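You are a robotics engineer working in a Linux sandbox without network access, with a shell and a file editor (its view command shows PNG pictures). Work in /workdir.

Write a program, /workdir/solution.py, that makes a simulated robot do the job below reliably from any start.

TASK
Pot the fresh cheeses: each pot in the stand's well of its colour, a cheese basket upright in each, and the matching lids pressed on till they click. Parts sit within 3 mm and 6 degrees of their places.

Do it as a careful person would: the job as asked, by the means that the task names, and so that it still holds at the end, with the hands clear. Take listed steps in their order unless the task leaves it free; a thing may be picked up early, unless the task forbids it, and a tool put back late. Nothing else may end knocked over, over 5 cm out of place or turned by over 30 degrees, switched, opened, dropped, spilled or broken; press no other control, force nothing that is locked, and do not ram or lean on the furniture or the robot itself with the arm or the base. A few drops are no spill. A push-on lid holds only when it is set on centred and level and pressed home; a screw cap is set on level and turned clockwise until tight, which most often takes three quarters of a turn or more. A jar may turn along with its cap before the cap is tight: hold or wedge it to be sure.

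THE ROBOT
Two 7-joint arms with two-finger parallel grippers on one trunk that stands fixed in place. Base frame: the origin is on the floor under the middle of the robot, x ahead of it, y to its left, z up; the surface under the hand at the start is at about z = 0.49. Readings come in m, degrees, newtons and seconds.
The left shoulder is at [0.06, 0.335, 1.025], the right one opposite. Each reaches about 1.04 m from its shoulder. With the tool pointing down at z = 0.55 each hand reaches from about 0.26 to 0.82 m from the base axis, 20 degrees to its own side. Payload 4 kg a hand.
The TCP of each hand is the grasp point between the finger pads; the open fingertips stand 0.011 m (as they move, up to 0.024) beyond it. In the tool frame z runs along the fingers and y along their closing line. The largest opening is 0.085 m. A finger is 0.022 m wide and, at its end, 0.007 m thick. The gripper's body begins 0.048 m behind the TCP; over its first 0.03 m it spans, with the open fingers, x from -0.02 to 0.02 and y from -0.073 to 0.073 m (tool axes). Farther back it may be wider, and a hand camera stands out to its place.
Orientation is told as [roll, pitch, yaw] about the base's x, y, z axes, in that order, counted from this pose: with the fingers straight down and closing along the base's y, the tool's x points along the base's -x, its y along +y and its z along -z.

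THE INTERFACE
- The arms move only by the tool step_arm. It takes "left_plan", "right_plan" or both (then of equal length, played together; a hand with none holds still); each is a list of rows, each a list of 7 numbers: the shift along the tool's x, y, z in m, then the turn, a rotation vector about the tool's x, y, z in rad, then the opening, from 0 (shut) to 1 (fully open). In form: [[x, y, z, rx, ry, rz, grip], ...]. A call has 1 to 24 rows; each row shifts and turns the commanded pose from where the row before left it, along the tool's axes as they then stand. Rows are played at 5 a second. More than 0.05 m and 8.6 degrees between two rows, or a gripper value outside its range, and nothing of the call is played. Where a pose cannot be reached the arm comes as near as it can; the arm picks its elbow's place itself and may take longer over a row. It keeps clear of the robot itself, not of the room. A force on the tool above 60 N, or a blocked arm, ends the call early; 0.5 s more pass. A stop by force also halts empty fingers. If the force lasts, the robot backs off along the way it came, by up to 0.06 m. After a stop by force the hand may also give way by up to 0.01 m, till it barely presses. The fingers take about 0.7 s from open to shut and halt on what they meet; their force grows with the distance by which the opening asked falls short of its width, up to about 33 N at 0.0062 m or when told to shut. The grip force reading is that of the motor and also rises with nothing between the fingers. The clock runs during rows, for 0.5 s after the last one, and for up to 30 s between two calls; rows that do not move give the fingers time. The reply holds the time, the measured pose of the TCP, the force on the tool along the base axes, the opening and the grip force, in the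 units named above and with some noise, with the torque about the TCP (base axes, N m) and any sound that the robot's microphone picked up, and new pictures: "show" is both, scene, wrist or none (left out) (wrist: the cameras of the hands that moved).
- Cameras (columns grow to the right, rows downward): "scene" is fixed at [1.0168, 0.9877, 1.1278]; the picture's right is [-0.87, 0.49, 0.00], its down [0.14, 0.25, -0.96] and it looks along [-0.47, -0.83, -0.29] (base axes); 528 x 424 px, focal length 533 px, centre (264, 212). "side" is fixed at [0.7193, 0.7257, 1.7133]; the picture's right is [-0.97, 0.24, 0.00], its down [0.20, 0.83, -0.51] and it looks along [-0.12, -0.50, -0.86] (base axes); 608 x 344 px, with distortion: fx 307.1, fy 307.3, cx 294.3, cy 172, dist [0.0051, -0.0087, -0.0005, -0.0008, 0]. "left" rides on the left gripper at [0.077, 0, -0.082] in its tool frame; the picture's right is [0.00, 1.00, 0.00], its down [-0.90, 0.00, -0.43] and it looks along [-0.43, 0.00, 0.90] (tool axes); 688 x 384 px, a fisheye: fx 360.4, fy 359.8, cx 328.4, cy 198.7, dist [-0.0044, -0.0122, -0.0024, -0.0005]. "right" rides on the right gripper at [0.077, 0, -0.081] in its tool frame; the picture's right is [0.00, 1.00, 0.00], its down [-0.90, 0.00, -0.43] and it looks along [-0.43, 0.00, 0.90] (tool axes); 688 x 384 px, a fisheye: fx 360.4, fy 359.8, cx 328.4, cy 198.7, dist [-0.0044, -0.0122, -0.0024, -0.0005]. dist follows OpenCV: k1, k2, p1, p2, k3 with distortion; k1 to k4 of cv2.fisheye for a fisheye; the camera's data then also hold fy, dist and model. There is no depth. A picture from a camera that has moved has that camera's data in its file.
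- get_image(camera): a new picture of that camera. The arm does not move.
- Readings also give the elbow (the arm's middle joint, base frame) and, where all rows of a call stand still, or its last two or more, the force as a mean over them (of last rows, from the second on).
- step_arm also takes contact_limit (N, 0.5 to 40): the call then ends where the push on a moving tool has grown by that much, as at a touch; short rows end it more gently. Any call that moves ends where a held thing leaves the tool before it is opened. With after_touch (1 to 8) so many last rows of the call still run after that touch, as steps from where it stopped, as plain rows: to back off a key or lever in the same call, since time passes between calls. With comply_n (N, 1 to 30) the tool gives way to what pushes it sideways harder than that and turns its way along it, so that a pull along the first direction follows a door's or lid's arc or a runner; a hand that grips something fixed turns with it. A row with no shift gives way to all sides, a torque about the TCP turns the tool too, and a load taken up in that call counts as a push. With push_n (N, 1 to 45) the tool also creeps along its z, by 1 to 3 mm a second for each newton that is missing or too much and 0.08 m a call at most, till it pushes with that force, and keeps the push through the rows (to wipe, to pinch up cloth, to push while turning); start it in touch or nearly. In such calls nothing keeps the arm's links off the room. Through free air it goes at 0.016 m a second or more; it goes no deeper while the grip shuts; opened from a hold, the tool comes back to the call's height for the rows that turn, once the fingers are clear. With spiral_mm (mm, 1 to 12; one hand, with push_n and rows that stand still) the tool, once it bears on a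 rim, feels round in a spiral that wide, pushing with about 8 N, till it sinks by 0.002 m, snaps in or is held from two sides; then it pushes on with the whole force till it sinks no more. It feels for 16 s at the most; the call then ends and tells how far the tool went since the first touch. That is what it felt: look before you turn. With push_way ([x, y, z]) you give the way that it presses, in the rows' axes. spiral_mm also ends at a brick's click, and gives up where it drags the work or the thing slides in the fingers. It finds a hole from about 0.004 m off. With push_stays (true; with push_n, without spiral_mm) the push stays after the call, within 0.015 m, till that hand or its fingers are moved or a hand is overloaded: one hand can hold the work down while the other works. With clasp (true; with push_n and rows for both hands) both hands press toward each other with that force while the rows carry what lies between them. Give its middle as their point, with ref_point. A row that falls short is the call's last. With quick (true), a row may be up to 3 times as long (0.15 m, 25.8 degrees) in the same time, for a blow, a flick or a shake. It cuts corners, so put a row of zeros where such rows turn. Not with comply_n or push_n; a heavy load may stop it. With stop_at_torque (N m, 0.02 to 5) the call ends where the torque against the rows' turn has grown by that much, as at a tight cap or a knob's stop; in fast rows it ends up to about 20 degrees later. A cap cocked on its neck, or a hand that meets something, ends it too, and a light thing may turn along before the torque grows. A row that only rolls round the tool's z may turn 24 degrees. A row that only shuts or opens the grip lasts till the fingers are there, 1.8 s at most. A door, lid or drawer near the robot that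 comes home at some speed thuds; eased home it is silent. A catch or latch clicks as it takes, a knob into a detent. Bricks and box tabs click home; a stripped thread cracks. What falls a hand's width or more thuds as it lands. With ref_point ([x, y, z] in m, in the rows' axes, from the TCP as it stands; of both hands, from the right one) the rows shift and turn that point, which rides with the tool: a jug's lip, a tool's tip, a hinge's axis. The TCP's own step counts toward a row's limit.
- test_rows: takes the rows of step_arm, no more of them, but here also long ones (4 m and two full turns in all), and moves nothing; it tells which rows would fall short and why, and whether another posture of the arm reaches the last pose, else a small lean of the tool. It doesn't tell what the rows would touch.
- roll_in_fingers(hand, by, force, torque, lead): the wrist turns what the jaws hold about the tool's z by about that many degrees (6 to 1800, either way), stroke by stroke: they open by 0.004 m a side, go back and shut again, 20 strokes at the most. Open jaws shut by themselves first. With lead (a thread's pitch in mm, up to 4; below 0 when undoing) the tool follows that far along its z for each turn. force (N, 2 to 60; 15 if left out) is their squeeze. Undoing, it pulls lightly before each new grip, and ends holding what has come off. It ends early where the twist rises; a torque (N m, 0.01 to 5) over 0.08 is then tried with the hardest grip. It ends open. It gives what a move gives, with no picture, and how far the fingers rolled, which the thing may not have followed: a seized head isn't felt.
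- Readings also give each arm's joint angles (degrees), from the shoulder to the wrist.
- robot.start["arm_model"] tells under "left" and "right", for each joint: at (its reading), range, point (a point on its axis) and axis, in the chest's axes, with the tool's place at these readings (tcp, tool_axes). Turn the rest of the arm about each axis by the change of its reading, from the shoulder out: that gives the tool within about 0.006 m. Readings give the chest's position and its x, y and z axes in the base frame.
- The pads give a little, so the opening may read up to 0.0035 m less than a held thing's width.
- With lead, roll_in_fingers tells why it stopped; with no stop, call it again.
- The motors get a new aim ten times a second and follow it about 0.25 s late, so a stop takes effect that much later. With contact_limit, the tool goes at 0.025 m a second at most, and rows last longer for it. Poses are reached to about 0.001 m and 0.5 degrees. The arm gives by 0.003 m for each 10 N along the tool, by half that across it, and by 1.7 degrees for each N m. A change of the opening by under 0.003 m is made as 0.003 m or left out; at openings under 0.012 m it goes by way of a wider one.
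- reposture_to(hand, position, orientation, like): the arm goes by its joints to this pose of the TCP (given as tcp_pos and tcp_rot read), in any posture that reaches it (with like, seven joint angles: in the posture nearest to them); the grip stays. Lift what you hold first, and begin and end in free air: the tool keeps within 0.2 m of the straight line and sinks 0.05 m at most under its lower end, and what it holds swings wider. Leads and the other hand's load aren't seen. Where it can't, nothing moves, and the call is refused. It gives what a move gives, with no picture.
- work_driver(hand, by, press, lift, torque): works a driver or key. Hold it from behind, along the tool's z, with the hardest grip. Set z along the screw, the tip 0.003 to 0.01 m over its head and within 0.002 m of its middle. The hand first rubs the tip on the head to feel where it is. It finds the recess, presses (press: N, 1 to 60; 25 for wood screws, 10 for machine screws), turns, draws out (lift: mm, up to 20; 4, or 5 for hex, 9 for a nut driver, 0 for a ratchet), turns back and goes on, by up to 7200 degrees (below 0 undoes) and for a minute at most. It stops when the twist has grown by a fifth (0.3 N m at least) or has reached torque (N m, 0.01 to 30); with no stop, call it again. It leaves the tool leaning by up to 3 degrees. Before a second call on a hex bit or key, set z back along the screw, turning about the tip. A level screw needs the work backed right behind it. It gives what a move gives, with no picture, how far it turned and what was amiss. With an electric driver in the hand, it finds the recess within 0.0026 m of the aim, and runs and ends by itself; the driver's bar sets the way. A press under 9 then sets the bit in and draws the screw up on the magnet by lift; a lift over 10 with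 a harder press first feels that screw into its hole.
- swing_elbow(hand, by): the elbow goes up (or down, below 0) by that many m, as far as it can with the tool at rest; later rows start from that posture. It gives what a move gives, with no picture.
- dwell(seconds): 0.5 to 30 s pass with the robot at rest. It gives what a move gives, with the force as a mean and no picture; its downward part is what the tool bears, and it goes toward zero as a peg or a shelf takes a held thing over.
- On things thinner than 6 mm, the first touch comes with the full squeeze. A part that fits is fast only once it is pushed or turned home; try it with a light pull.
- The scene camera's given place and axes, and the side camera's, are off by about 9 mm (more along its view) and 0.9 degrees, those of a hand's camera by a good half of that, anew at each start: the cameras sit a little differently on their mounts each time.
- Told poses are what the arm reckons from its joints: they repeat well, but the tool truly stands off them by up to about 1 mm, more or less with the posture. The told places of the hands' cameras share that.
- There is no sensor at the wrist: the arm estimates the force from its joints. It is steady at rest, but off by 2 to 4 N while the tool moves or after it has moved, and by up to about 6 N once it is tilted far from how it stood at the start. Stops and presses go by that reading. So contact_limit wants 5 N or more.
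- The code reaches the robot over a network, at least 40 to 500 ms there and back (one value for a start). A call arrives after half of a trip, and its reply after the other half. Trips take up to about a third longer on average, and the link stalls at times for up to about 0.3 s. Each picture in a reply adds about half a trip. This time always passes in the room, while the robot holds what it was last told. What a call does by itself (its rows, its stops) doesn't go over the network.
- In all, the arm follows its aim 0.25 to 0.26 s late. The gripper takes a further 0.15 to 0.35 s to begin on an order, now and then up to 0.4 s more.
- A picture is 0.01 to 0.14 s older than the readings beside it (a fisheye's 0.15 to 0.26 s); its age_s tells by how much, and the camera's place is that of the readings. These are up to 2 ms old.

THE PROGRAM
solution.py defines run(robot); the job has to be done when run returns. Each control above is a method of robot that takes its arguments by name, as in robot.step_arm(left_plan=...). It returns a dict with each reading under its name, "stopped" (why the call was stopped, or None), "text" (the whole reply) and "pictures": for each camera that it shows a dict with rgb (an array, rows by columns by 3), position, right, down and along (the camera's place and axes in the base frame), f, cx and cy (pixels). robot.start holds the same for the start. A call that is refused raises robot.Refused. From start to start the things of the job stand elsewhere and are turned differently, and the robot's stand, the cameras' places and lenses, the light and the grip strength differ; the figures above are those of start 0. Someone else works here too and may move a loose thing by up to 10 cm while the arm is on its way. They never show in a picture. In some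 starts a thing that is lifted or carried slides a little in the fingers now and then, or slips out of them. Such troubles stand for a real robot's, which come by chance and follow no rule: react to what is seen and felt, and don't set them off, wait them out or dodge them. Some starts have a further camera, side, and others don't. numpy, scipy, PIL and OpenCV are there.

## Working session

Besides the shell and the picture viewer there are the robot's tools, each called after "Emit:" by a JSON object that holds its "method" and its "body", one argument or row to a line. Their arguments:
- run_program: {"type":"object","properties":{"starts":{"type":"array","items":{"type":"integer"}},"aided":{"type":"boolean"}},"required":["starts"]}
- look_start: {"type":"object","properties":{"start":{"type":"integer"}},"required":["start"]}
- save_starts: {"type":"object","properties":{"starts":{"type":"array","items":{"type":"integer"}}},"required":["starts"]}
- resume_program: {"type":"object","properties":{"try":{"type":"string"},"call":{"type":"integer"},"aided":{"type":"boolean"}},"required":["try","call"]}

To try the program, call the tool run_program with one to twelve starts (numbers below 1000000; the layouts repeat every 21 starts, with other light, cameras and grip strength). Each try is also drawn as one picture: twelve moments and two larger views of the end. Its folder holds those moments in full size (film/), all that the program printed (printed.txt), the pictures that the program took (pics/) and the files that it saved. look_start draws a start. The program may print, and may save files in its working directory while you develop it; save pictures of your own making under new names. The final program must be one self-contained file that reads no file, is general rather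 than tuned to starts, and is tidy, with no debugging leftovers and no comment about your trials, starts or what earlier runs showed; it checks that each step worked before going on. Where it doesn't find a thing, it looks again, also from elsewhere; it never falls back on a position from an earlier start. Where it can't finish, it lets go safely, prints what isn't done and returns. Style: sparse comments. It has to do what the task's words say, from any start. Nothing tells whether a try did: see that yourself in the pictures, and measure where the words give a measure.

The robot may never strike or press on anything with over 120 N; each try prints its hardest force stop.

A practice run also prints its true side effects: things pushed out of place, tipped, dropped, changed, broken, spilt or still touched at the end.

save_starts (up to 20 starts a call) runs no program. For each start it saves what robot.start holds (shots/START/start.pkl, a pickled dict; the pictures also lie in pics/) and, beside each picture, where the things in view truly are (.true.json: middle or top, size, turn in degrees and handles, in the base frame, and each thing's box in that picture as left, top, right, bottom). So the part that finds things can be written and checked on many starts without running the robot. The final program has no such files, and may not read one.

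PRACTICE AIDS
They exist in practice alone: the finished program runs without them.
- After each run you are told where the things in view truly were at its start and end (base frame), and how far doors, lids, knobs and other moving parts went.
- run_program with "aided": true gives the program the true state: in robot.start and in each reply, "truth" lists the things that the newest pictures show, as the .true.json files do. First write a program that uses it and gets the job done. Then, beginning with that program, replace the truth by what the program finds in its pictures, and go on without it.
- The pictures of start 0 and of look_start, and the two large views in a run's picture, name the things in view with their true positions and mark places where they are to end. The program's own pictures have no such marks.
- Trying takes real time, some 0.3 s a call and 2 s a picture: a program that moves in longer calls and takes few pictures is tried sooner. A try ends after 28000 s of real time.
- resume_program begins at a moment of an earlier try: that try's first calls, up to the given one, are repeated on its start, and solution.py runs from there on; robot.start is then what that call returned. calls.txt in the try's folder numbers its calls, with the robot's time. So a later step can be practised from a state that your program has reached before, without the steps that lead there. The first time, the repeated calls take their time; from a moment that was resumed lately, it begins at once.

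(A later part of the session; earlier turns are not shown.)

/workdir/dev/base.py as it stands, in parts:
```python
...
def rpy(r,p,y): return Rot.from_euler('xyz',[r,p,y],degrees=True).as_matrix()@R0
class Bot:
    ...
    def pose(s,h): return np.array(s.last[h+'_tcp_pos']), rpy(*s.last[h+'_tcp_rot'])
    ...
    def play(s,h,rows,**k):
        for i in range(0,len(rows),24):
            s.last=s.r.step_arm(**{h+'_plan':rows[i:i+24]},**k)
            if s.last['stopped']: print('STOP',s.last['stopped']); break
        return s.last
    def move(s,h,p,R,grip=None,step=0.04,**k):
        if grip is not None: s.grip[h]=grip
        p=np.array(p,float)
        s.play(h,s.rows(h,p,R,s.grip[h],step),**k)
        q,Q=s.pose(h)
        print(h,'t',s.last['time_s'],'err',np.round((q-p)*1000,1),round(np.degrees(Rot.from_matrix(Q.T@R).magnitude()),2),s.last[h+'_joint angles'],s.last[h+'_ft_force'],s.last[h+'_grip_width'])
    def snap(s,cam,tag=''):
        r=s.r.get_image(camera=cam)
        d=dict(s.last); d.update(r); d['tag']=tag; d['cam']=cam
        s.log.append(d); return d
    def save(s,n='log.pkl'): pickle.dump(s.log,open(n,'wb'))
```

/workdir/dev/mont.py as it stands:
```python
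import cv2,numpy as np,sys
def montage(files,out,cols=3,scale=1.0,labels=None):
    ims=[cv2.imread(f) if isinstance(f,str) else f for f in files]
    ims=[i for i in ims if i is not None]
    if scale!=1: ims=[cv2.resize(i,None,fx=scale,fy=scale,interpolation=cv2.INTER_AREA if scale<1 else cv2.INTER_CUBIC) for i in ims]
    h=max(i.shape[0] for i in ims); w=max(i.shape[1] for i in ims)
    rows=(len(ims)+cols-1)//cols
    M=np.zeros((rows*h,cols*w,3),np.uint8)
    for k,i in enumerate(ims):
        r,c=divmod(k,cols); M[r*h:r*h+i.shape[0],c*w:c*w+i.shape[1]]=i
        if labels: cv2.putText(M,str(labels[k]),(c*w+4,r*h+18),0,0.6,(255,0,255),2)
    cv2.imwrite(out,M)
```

```bash
cd /workdir; ls -R runs/003_start0 | head -60; cut -c1-400 runs/003_start0/printed.txt | head -60; cat runs/003_start0/calls.txt | cut -c1-200 | head -10
```

```text
runs/003_start0:
calls.txt
film
film.png
log.pkl
pics
printed.txt
solution.py

runs/003_start0/film:
00_0s.png
01_6s.png
02_6s.png
03_14s.png
04_14s.png
05_20s.png
06_20s.png
07_26s.png
08_26s.png
09_30s.png
10_30s.png
11_31s.png

runs/003_start0/pics:
000_left.json
000_left.png
000_right.json
000_right.png
000_scene.json
000_scene.png
000_side.json
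000_side.png
002_left.json
002_left.png
004_left.json
004_left.png
007_left.json
007_left.png
009_left.json
009_left.png
011_left.json
011_left.png
014_left.json
014_left.png
016_left.json
016_left.png
018_left.json
018_left.png
021_left.json
021_left.png
023_left.json
023_left.png
026_left.json
026_left.png
028_left.json
028_left.png
029_scene.json
029_scene.png
030_side.json
030_side.png
/workdir/runs/003_start0 ['.link', 'solution.py', 'printed.txt', 'pics'] True
dict_keys(['stopped', 'text', 'time_s', 'left_tcp_pos', 'left_tcp_rot', 'left_ft_force', 'left_wrist_torque', 'left_grip_width', 'left_grasp_force', 'left_joint angles', 'left_elbow', 'right_tcp_pos', 'right_tcp_rot', 'right_ft_force', 'right_wrist_torque', 'right_grip_width', 'right_grasp_force', 'right_joint angles', 'right_elbow', 'chest position', 'chest axes', 'truth', 'pictures', 'arm_model'
[{'name': 'pot stand', 'centre': [0.61, 0.18, 0.798], 'size': [0.188, 0.184, 0.028], 'yaw': -90.0, 'tilt': 0, 'foot_top_z': [0.784, 0.812]}, {'name': 'red cheese pot', 'centre': [0.457, 0.245, 0.809], 'size': [0.058, 0.057, 0.05], 'yaw': 94.0, 'tilt': 0, 'foot_top_z': [0.784, 0.834]}, {'name': 'cheese basket', 'centre': [0.562, 0.424, 0.813], 'size': [0.044, 0.044, 0.058], 'yaw': -109.0, 'tilt': 0
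['Refused', 'start']
left t 2.1 err [ 0.2 -0.1 -0.4] 0.1 [1.7, 38.9, -26.4, 74.1, 17.2, 70.9, 151.3] [-3.4, -0.8, -1.9] 0.0852
taken
dict_keys(['stopped', 'text', 'time_s', 'left_tcp_pos', 'left_tcp_rot', 'left_ft_force', 'left_wrist_torque', 'left_grip_width', 'left_grasp_force', 'left_joint angles', 'left_elbow', 'right_tcp_pos', 'right_tcp_rot', 'right_ft_force', 'right_wrist_torque', 'right_grip_width', 'right_grasp_force', 'right_joint angles', 'right_elbow', "left joints allow a turn about the tool's z of", 'chest positio
left t 4.1 err [ 0.1  1.  -0. ] 0.0 [-3.6, 40.9, -25.7, 85.3, 19.4, 58.2, 153.1] [-2.6, -1.5, 1.3] 0.0852
left t 6.3 err [-0.1 -0.6 -0.1] 0.27 [2.8, 23.9, -18.1, 114.8, 31.7, 26.4, 135.0] [-3.5, -2.7, 0.8] 0.0852
left t 8.2 err [-0.  -0.1  0.5] 0.37 [-8.1, 27.2, -27.8, 106.4, 16.1, 50.1, 152.7] [-2.7, -2.2, 1.2] 0.0852
left t 10.6 err [-0.3 -0.3  0.5] 0.22 [14.1, 9.0, -7.1, 136.8, 42.2, 14.5, 120.0] [-2.7, -2.3, -0.6] 0.0852
left t 13.8 err [-0.3  1.  -0.9] 0.11 [-4.8, 47.8, -25.5, 75.0, 11.5, 85.0, 159.6] [-1.7, 1.0, -1.1] 0.0852
left t 16.3 err [ 0.  -0.1  0.9] 0.25 [-34.0, 41.2, -40.6, 84.9, 28.5, 64.3, 167.8] [-4.7, -0.5, -0.6] 0.0852
left t 18.4 err [-0.1  0.3  0.4] 0.27 [-53.7, 26.4, -49.8, 120.0, 43.5, 22.4, 153.7] [-3.0, -2.8, -0.5] 0.0852
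left t 20.5 err [-0.  -0.8  0.1] 0.22 [-49.9, 33.9, -53.6, 108.3, 33.3, 54.7, 160.8] [-2.6, -1.4, 1.3] 0.0852
left t 22.7 err [ 0.2  0.8 -0.2] 0.36 [-71.1, 19.2, -58.0, 138.6, 53.5, 11.3, 146.9] [-2.2, -2.7, 0.9] 0.0852
left t 26.0 err [ 0.2 -2.1 -0. ] 0.43 [-42.8, 66.7, -69.7, 51.7, 59.9, 79.7, 175.5] [-1.0, -1.7, -0.2] 0.0852
left t 28.8 err [ 0.6  1.9 -0.7] 0.47 [-16.8, 67.2, -65.4, 45.1, 61.5, 80.9, 156.2] [-1.4, -1.6, -1.2] 0.0852
{'stopped': None, 'text': 'left hand would fall short: row 2 (row 2: joint 7 at its end (1 is at the shoulder); short by 0.002 m and 66.0 degrees; another posture of the arm reaches the last pose)', 'left hand would fall short': 'row 2 (row 2: joint 7 at its end (1 is at the shoulder); short by 0.002 m and 66.0 degrees; another posture of the arm reaches the last pose)', 'truth': [{'name': 'pot st
{'stopped': None, 'text': 'every row is in reach', 'every row is in reach': '', 'truth': [{'name': 'pot stand', 'centre': [0.61, 0.18, 0.798], 'size': [0.188, 0.184, 0.028], 'yaw': -90.0, 'tilt': 0, 'foot_top_z': [0.784, 0.812]}, {'name': 'red cheese pot', 'centre': [0.457, 0.245, 0.809], 'size': [0.058, 0.057, 0.05], 'yaw': 94.0, 'tilt': 0, 'foot_top_z': [0.784, 0.834]}, {'name': 'cheese basket',
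time_s: 28.8
left_tcp_pos: [0.7686, 0.3249, 0.8948]
left_tcp_rot: [0.4, -10.2, 0.1]
left_ft_force: [-1.4, -1.6, -1.2]
left_wrist_torque: [0.32, -0.29, 0.1]
left_grip_width: 0.0852
left_grasp_force: 0.0
left_joint angles: [-16.8, 67.2, -65.4, 45.1, 61.5, 80.9, 156.2]
left_elbow: [0.4258, 0.45, 1.1929]
right_tcp_pos: [0.4227, -0.1805, 1.0653]
right_tcp_rot: [-0.1, 0.2, 0.0]
right_ft_force: [-0.2, 1.0, 0.6]
right_wrist_torque: [-0.17, -0.05, -0.2]
right_grip_width: 0.0852
right_grasp_force: 0.0
right_joint angles: [-18.5, 19.6, -56.4, 88.4, 16.4, 81.0, 141.0]
right_elbow: [0.1872, -0.381, 1.423]
left joints allow a turn about the tool's z of: [20.0, -350.0]
chest position: [-0.0001, -0.0001, 1.0249]
chest axes: [[1.0, 0.0, 0.0], [0.0, 1.0, -0.0001], [0.0, 0.0001, 1.0]]
1 2.1 s step_arm
2 2.5 s get_image
3 4.1 s step_arm
4 4.5 s get_image
5 6.3 s step_arm
6 6.6 s get_image
7 8.2 s step_arm
8 8.6 s get_image
9 10.6 s step_arm
10 11.0 s get_image
```

View /workdir/runs/003_start0/film.png

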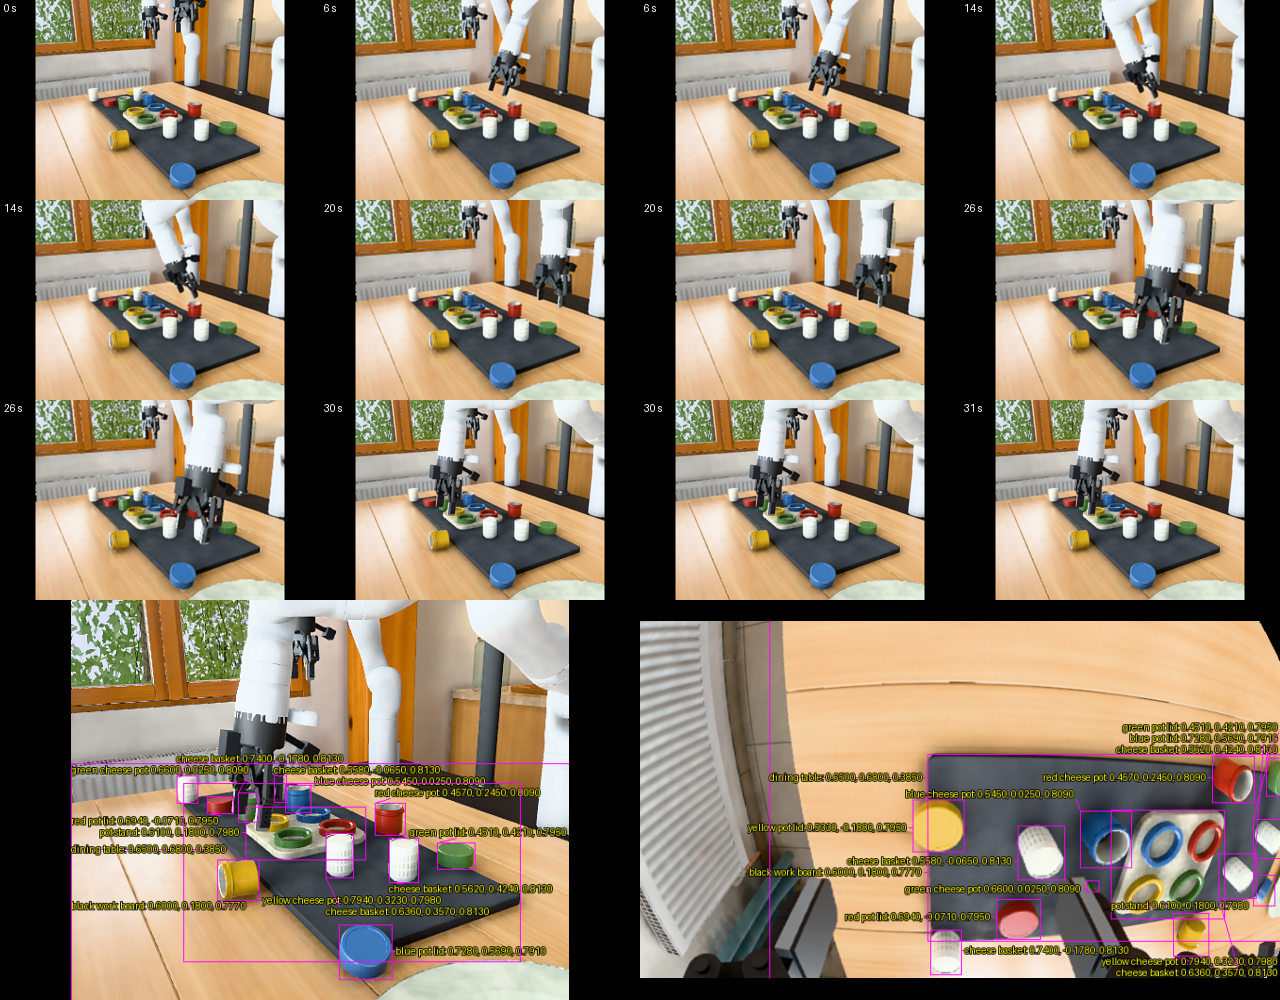

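```bash
cd /workdir; python3 -c "
import sys,glob; sys.path.insert(0,'dev')
from mont import *
f=sorted(glob.glob('runs/003_start0/pics/*left.png'))[1:]
montage(f,'v/a.png',3,1,[x[-12:-9] for x in f])
"
```

```text
(no output)
```

View /workdir/v/a.png

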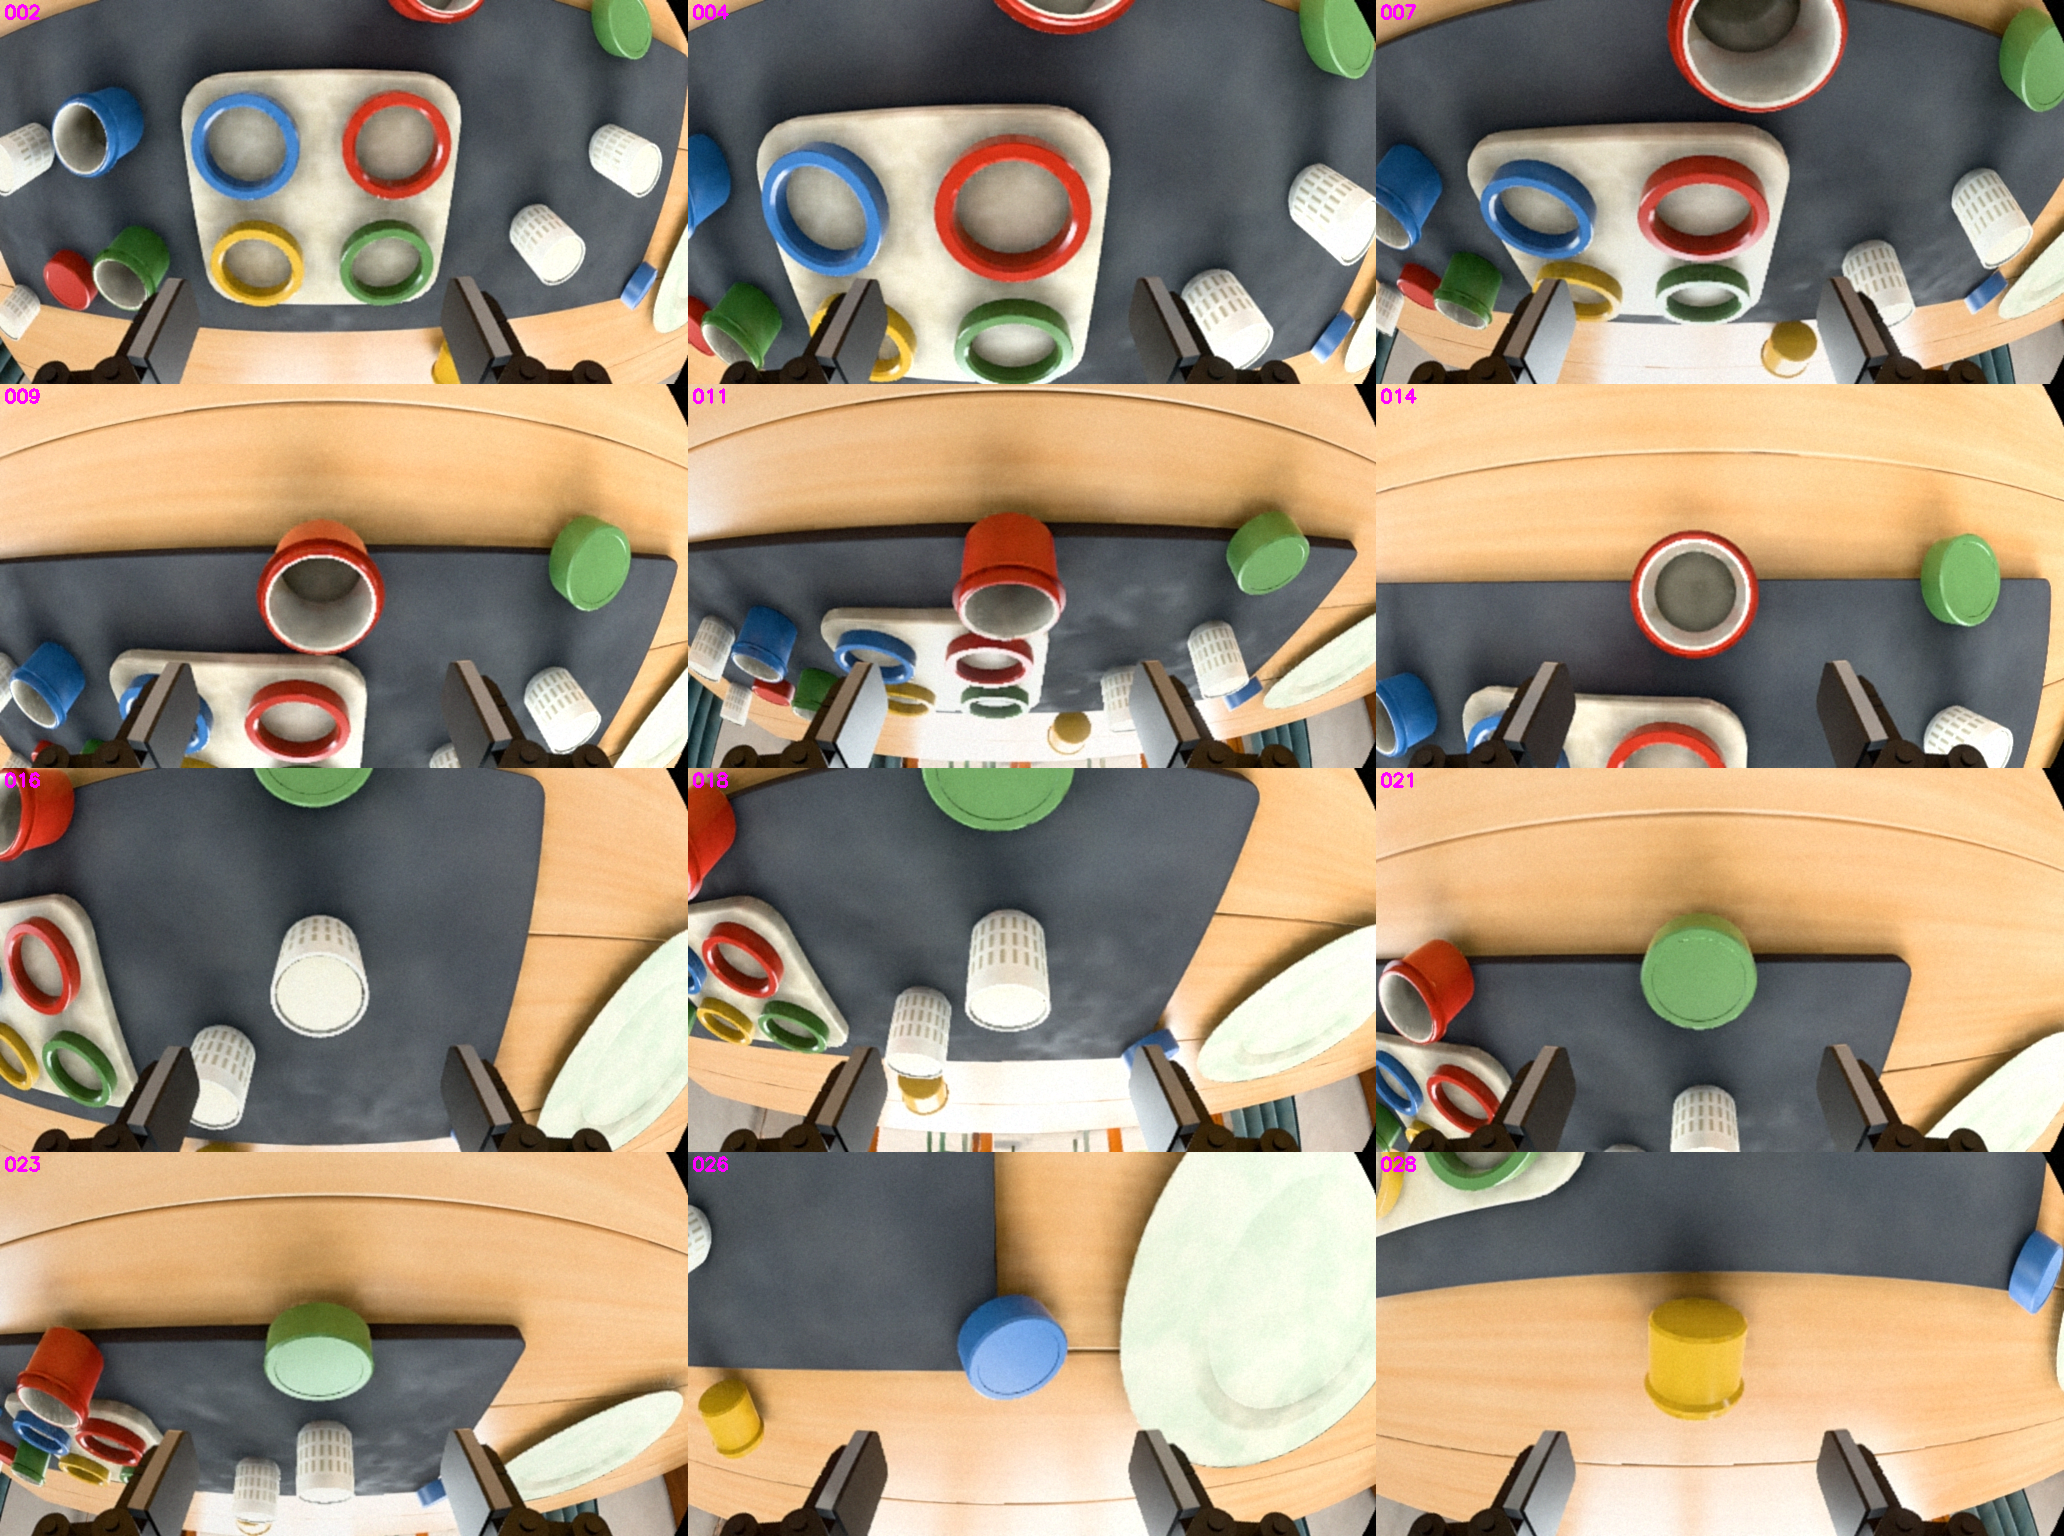

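```bash
cd /workdir; python3 -c "
import sys,glob; sys.path.insert(0,'dev')
from mont import *
P='runs/003_start0/pics/%s_left.png'
def c(n,x,y,h=85): return cv2.imread(P%n)[y-h:y+h,x-h:x+h]
montage([c('004',325,205),c('009',320,200),c('011',320,195),c('014',320,210),c('016',320,208),c('018',320,200),c('021',322,205),c('023',320,200),c('028',320,205)],'v/a.png',3,3.5)
"
```

```text
(no output)
```

View /workdir/v/a.png

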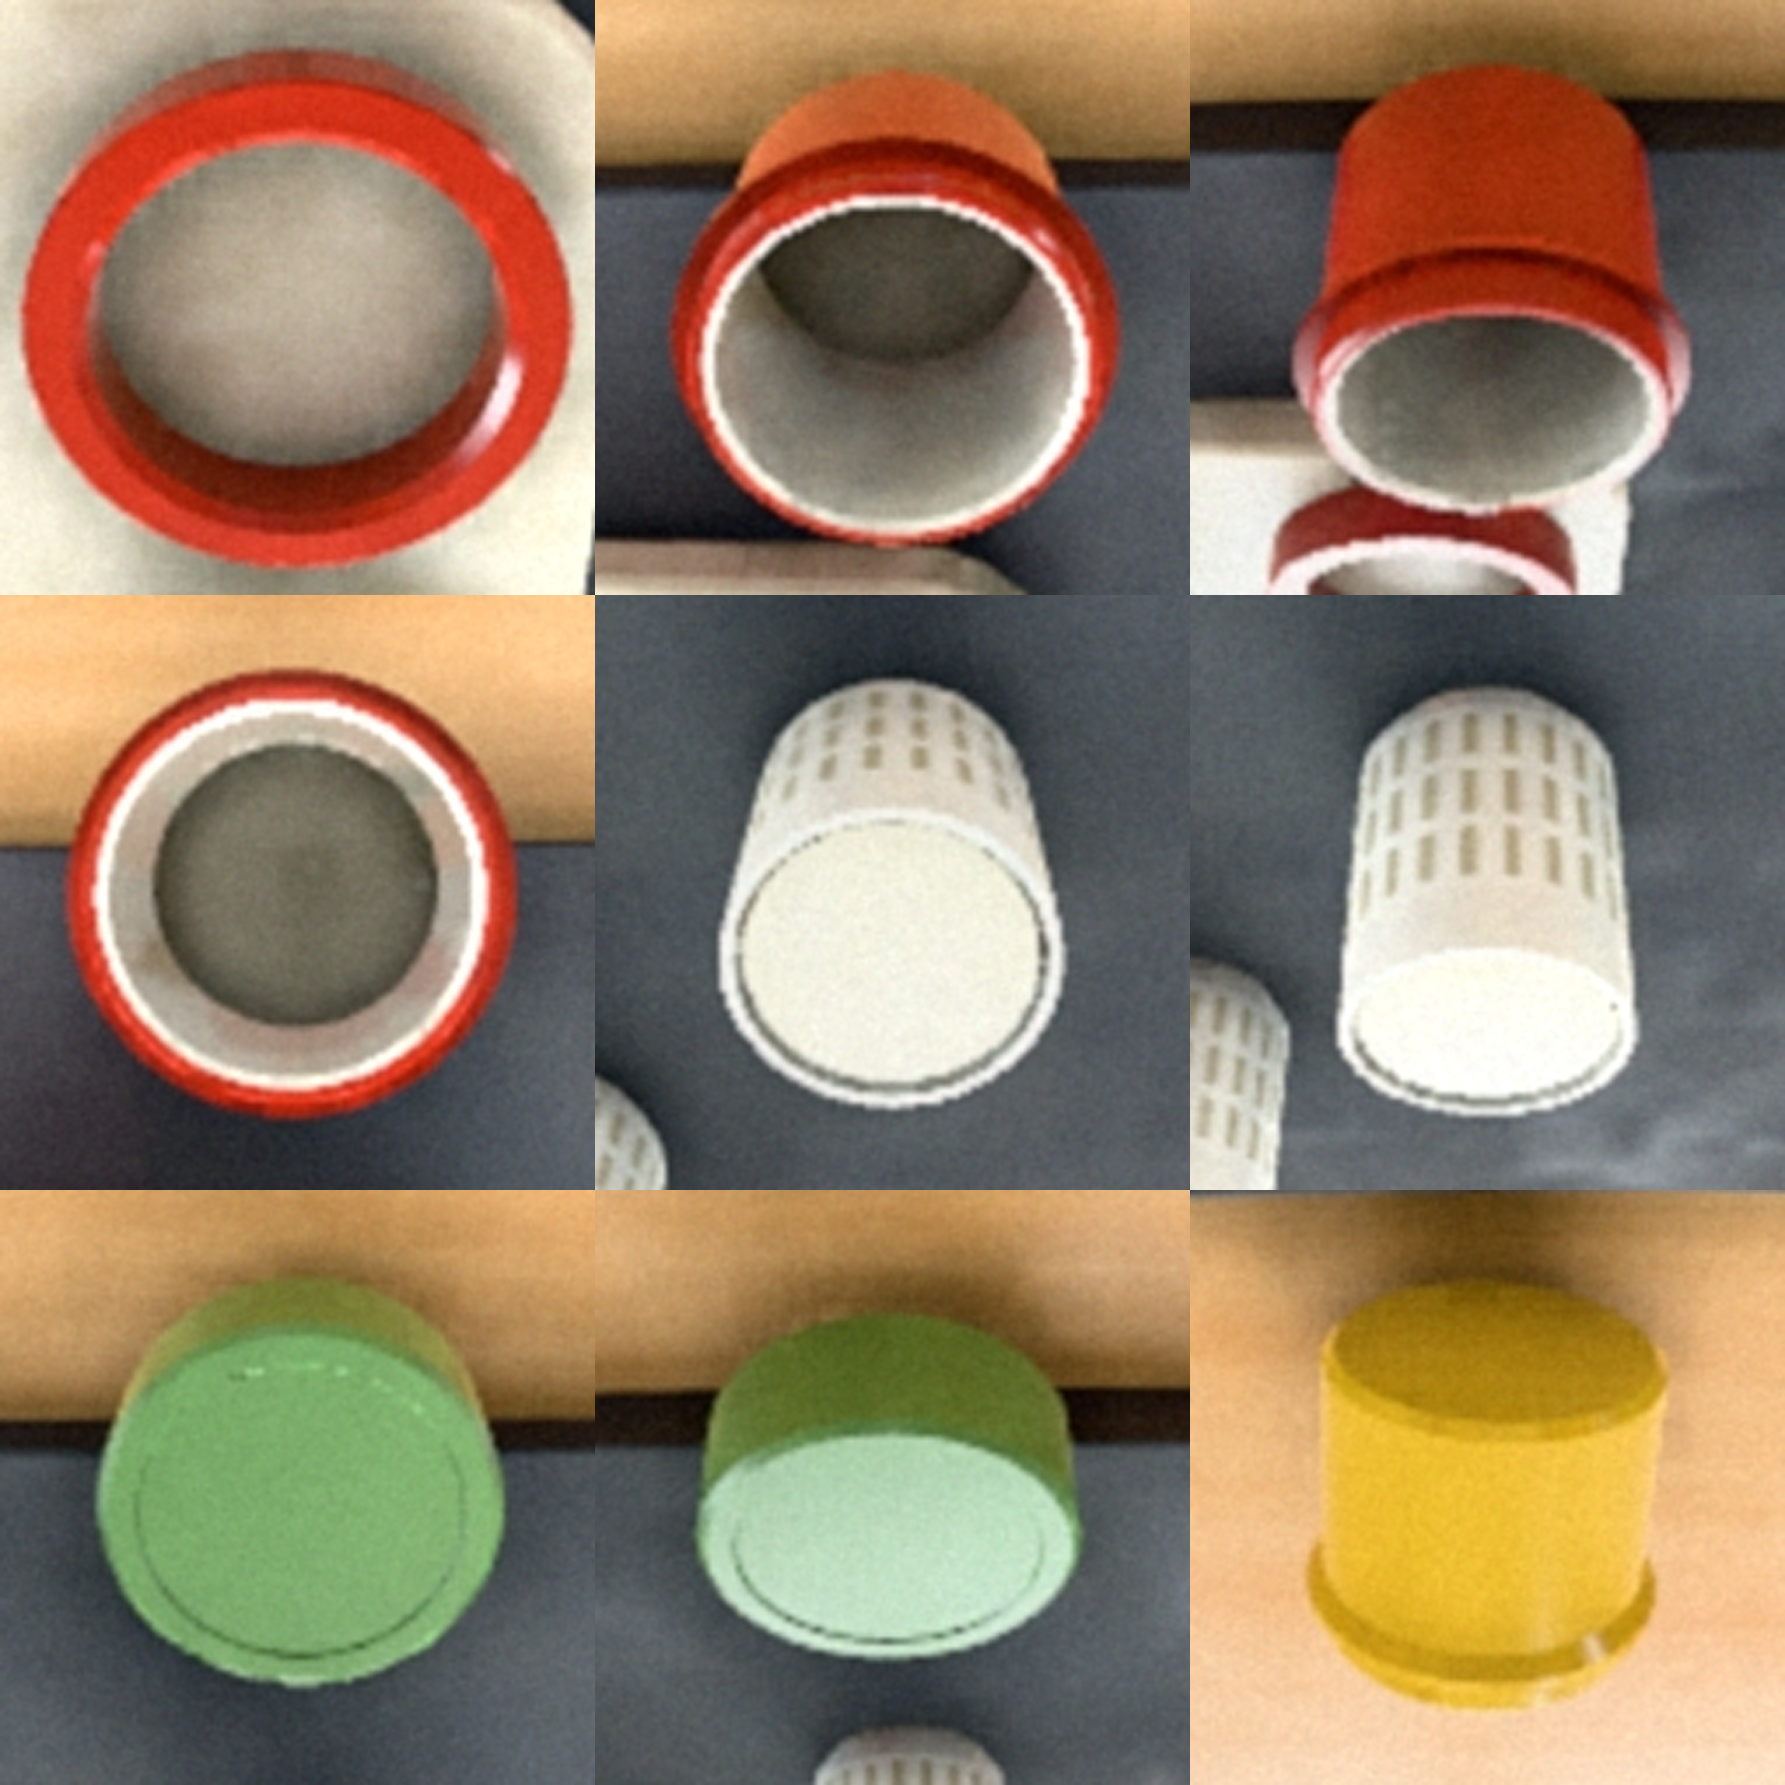

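```bash
cd /workdir; cat > dev/q1.py <<'E'
import pickle,numpy as np,cv2,sys
from scipy.optimize import least_squares
L=pickle.load(open('runs/003_start0/log.pkl','rb'))
def cam(p):
    A=np.stack([p['right'],p['down'],p['along']],1); return np.array(p['position']),A
def proj(p,X):
    C,A=cam(p); x=(X-C)@A; r=np.hypot(x[...,0],x[...,1])+1e-12; t=np.arctan2(r,x[...,2]); k=p['dist']
    td=t*(1+k[0]*t**2+k[1]*t**4+k[2]*t**6+k[3]*t**8)
    return np.stack([p['f']*td*x[...,0]/r+p['cx'],p['fy']*td*x[...,1]/r+p['cy']],-1)
def ortho(p,c,h,res):
    g=np.arange(-h,h,res); X=np.stack(np.broadcast_arrays(c[0]+g[:,None],c[1]+g[None,:],c[2]),-1)
    u=proj(p,X).astype(np.float32); return cv2.remap(p['rgb'][...,::-1],u[...,0],u[...,1],cv2.INTER_CUBIC)
p=L[0]['pictures']['left']
o=ortho(p,[0.61,0.18,0.812],0.1,0.0002)
for i in range(0,1000,50):
    cv2.line(o,(i,0),(i,1000),(255,0,255) if i==500 else (90,90,90),1); cv2.line(o,(0,i),(1000,i),(255,0,255) if i==500 else (90,90,90),1)
cv2.imwrite('v/a.png',o)
for d in L[:12]: print(d['tag'],d['pictures']['left']['age_s'],d['left_tcp_pos'],d['left_tcp_rot'])
E
python3 dev/q1.py
```

```text
stand 0.198 [0.5797, 0.1799, 0.9433] [0.0, 0.1, 0.0]
well 0.188 [0.569, 0.226, 0.8715] [0.0, 0.0, 0.0]
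well 0.182 [0.5227, 0.2244, 0.8895] [0.1, -20.1, 0.2]
pot 0.186 [0.4609, 0.2449, 0.892] [-0.1, -0.3, -0.2]
pot 0.184 [0.4146, 0.2447, 0.8997] [0.0, -24.8, -0.1]
pot 0.205 [0.4905, 0.246, 0.8823] [-0.1, 25.0, -0.1]
basket 0.187 [0.5616, 0.4239, 0.9014] [0.1, -0.1, 0.2]
basket 0.194 [0.5121, 0.4243, 0.906] [0.2, -24.8, -0.1]
lid 0.185 [0.4463, 0.4202, 0.8897] [-0.1, -0.2, 0.0]
lid 0.193 [0.4014, 0.4218, 0.8854] [0.2, -24.7, 0.0]
tlid 0.204 [0.7022, 0.5669, 0.8955] [-0.4, -10.0, -0.1]
lying 0.197 [0.7686, 0.3249, 0.8948] [0.4, -10.2, 0.1]
```

View /workdir/v/a.png

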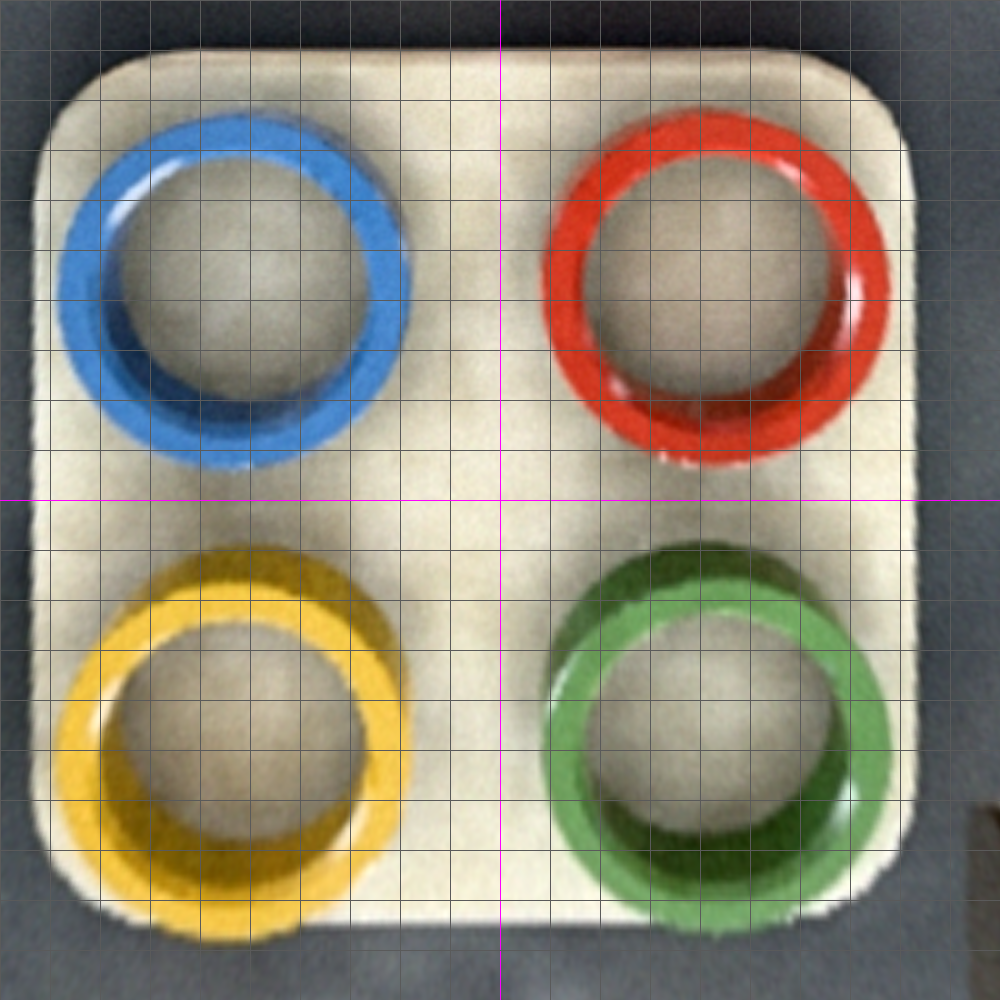

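```bash
cd /workdir; cat dev/base.py > solution.py; cat >> solution.py <<'E'
def look(b,h,target,dist,yaw,tilt,tag):
    R=Rot.from_euler('z',yaw,degrees=True).as_matrix()@rpy(0,tilt,0)
    cam=np.array(target)-dist*(R@np.array([-0.43,0,0.903]))
    p=cam-R@np.array([0.077,0,-0.082])
    b.move(h,p,R); b.last=b.r.dwell(seconds=0.5); return b.snap(h,tag)
def show(b,h,tag):
    l=b.last; print(tag,'t',l['time_s'],l[h+'_tcp_pos'],l[h+'_tcp_rot'],'F',l[h+'_ft_force'],'T',l[h+'_wrist_torque'],'w',l[h+'_grip_width'],l[h+'_grasp_force'],l['stopped'],[x for x in l['text'].split('\n') if not x.startswith(('left_','right_','chest','time_s','left joints','right joints'))])
def find(d,name,p):
    c=[t for t in d['truth'] if t['name']==name]
    return min(c,key=lambda t:np.linalg.norm(np.array(t['centre'][:2])-p[:2])) if c else None
def run(robot):
    b=Bot(robot); h='left'; D=rpy(0,0,0)
    b.move('left',[0.55,0.15,1.0],D)
    for i in range(3): b.last=robot.dwell(seconds=0.5); show(b,h,'dwell')
    Rr=Rot.from_euler('z',90,degrees=True).as_matrix()@rpy(0,-60,0)
    b.move('right',[0.45,-0.2,1.06],rpy(0,0,-0)@Rot.from_euler('z',-90,degrees=True).as_matrix())
    b.move('right',[0.55,-0.08,1.04],Rr)
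    b.last=robot.dwell(seconds=0.5); b.snap('right','grip yaw0')
    for yaw,g in ((90,1),(90,0.7),(90,0.5),(90,0),(180,1),(270,1)):
        b.move('left',[0.55,0.15,1.0],rpy(0,0,yaw),grip=g); b.last=robot.dwell(seconds=1); b.snap('right','grip'); b.snap('left','own')
    b.move('right',[0.42,-0.25,1.1],rpy(0,0,90))
    for yaw,tilt in ((270,0),(270,25),(180,25),(180,0),(90,0),(90,25),(0,25),(0,0)):
        look(b,h,[0.61,0.18,0.8],0.24,yaw,tilt,'stand')
    def grip(g):
        b.grip[h]=g; b.play(h,[[0,0,0,0,0,0,g]]); show(b,h,'grip'); b.last=robot.dwell(seconds=0.5); show(b,h,'grip2')
    well=np.array([0.61-0.046,0.18+0.048])
    for name,xy,ztip,zend,w in (('red cheese pot',(0.457,0.245),0.834-0.02,0.834+0.012-0.02,0.058),('cheese basket',(0.562,0.424),0.842-0.012,0.842+0.016-0.012,0.044),('green pot lid',(0.451,0.421),0.807-0.017,0.862-0.017,0.059)):
        z=ztip+0.02
        b.move(h,[*xy,0.92],D,grip=0.9); b.snap(h,'above')
        b.move(h,[*xy,z],D,step=0.02); b.last=robot.dwell(seconds=0.5); b.snap(h,'around'); show(b,h,'around')
        grip(0); b.snap(h,'gripped')
        b.move(h,[*xy,0.93],D); b.last=robot.dwell(seconds=0.5); d=b.snap(h,'held'); show(b,h,'held'); print(find(d,name,xy))
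        b.move(h,[*well,0.93],D); b.last=robot.dwell(seconds=0.5); d=b.snap(h,'over'); show(b,h,'over'); print(find(d,name,well))
        b.move(h,[*well,zend+0.02-0.008],D,step=0.01,contact_limit=10); show(b,h,'down'); d=b.snap(h,'down'); print(find(d,name,well))
        b.last=robot.dwell(seconds=0.5); show(b,h,'down2')
        if 'lid' in name:
            for f in (15,25,35,45):
                b.play(h,[[0,0,0,0,0,0,0]]*8,push_n=f); show(b,h,'push%d'%f); d=b.snap(h,'push'); print(find(d,name,well))
        grip(0.85)
        p,_=b.pose(h); b.move(h,[p[0],p[1],0.93],D); d=b.snap(h,'done'); print(find(d,name,well),find(d,'pot stand',well))
    b.save()
E
```

```text
(no output)
```

Emit:
{"method": "run_program", "body": {
  "starts": [0],
  "aided": true
}}

```text
start 0: the program ran to its end; ended at 176 s after 128 calls; force stops 0; side effects: none; picture: runs/004_start0/film.png
truly, at the start (base frame, m): pot stand middle [0.61, 0.18, 0.798], turned -90.0 degrees; red cheese pot middle [0.457, 0.245, 0.809], turned 94.0 degrees; cheese basket middle [0.562, 0.424, 0.813], turned -109.0 degrees; blue cheese pot middle [0.545, 0.025, 0.809], turned -90.0 degrees; cheese basket middle [0.558, -0.065, 0.813], turned 94.0 degrees; green cheese pot middle [0.66, 0.025, 0.809], turned -90.0 degrees; cheese basket middle [0.74, -0.178, 0.813], turned 95.0 degrees; yellow cheese pot middle [0.794, 0.323, 0.798], turned 87.0 degrees; cheese basket middle [0.636, 0.357, 0.813], turned -80.0 degrees; red pot lid middle [0.694, -0.071, 0.795], turned 132.0 degrees; blue pot lid middle [0.728, 0.569, 0.791], turned 140.0 degrees; green pot lid middle [0.451, 0.421, 0.795], turned -30.0 degrees; yellow pot lid middle [0.533, -0.188, 0.795], turned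 20.0 degrees; black work board middle [0.6, 0.18, 0.777], turned -90.0 degrees
truly, at the end (base frame, m): pot stand middle [0.61, 0.18, 0.798], turned -90.0 degrees; red cheese pot middle [0.565, 0.228, 0.823], turned 93.0 degrees; cheese basket middle [0.566, 0.227, 0.831], turned -110.0 degrees; blue cheese pot middle [0.545, 0.025, 0.809], turned -90.0 degrees; cheese basket middle [0.558, -0.065, 0.813], turned 94.0 degrees; green cheese pot middle [0.66, 0.025, 0.809], turned -90.0 degrees; cheese basket middle [0.74, -0.178, 0.813], turned 95.0 degrees; yellow cheese pot middle [0.794, 0.323, 0.798], turned 87.0 degrees; cheese basket middle [0.636, 0.357, 0.813], turned -80.0 degrees; red pot lid middle [0.694, -0.071, 0.795], turned 132.0 degrees; blue pot lid middle [0.729, 0.569, 0.791], turned 140.0 degrees; green pot lid middle [0.565, 0.228, 0.853], turned -33.0 degrees; yellow pot lid middle [0.533, -0.188, 0.795], turned 20.0 degrees; black work board middle [0.6, 0.18, 0.777], turned -90.0 degrees
 0.1 11.4] 0.4 [-14.2, 46.5, -45.9, 86.1, 35.8, 62.8, 140.2] [-2.7, -1.6, 0.2] 0.0588
down t 157.0 [0.5643, 0.2281, 0.8684] [0.0, 0.0, 0.4] F [-2.7, -1.6, 0.2] T [0.23, -0.41, 0.13] w 0.0588 32.8 stopped in row 8 (left hand): the force on the tool changed by as much as was asked; the commanded pose now lies on the row's line, as far along as the tool got ["stopped in row 8 (left hand): the force on the tool changed by as much as was asked; the commanded pose now lies on the row's line, as far along as the tool got"]
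{'name': 'green pot lid', 'centre': [0.564, 0.228, 0.854], 'size': [0.059, 0.059, 0.023], 'yaw': -30.0, 'tilt': 0, 'foot_top_z': [0.842, 0.865]}
down2 t 159.0 [0.5644, 0.2282, 0.8684] [-0.1, 0.0, 0.4] F [-2.6, -1.5, -0.3] T [0.21, -0.41, 0.13] w 0.0588 32.4 None []
push15 t 161.5 [0.5654, 0.2275, 0.868] [0.0, -0.4, 0.4] F [-5.3, -1.3, 14.9] T [0.19, -0.51, 0.1] w 0.0588 32.4 None []
{'name': 'green pot lid', 'centre': [0.565, 0.227, 0.853], 'size': [0.059, 0.059, 0.023], 'yaw': -30.0, 'tilt': 0, 'foot_top_z': [0.842, 0.865]}
push25 t 164.4 [0.5656, 0.2273, 0.8636] [0.2, -0.6, 0.4] F [-7.5, -2.1, 22.8] T [0.37, -0.63, 0.02] w 0.0584 31.6 None ['heard: snap']
{'name': 'green pot lid', 'centre': [0.565, 0.227, 0.852], 'size': [0.059, 0.059, 0.023], 'yaw': -32.0, 'tilt': 0, 'foot_top_z': [0.841, 0.864]}
push35 t 167.4 [0.5674, 0.228, 0.836] [0.3, -0.6, 0.4] F [-4.0, -1.1, 26.5] T [0.44, -0.11, 0.03] w 0.0584 31.1 None []
{'name': 'green pot lid', 'centre': [0.565, 0.228, 0.852], 'size': [0.059, 0.059, 0.023], 'yaw': -33.0, 'tilt': 0, 'foot_top_z': [0.841, 0.864]}
push45 t 170.3 [0.5677, 0.2277, 0.8336] [0.1, -1.0, 0.3] F [-10.4, 1.4, 47.0] T [0.29, -0.24, -0.02] w 0.06 31.4 None []
{'name': 'green pot lid', 'centre': [0.565, 0.227, 0.852], 'size': [0.059, 0.059, 0.023], 'yaw': -33.0, 'tilt': 0, 'foot_top_z': [0.841, 0.864]}
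grip t 172.9 [0.5679, 0.2283, 0.8341] [0.0, -1.0, 0.3] F [-1.3, -2.3, -2.0] T [0.47, -0.18, 0.0] w 0.0728 0.0 None []
grip2 t 174.2 [0.568, 0.2282, 0.8343] [0.0, -1.0, 0.3] F [-1.3, -2.3, -2.0] T [0.46, -0.18, -0.01] w 0.0728 0.1 None []
left t 175.6 err [ -1.8   0.3 -26.4] 0.93 [-14.5, 44.7, -47.5, 82.1, 33.5, 68.8, 143.0] [-1.7, -0.3, -1.0] 0.0728
{'name': 'green pot lid', 'centre': [0.565, 0.228, 0.853], 'size': [0.059, 0.059, 0.023], 'yaw': -33.0, 'tilt': 0, 'foot_top_z': [0.841, 0.864]} {'name': 'pot stand', 'centre': [0.61, 0.18, 0.798], 'size': [0.188, 0.184, 0.028], 'yaw': -90.0, 'tilt': 0, 'foot_top_z': [0.784, 0.812]}
```

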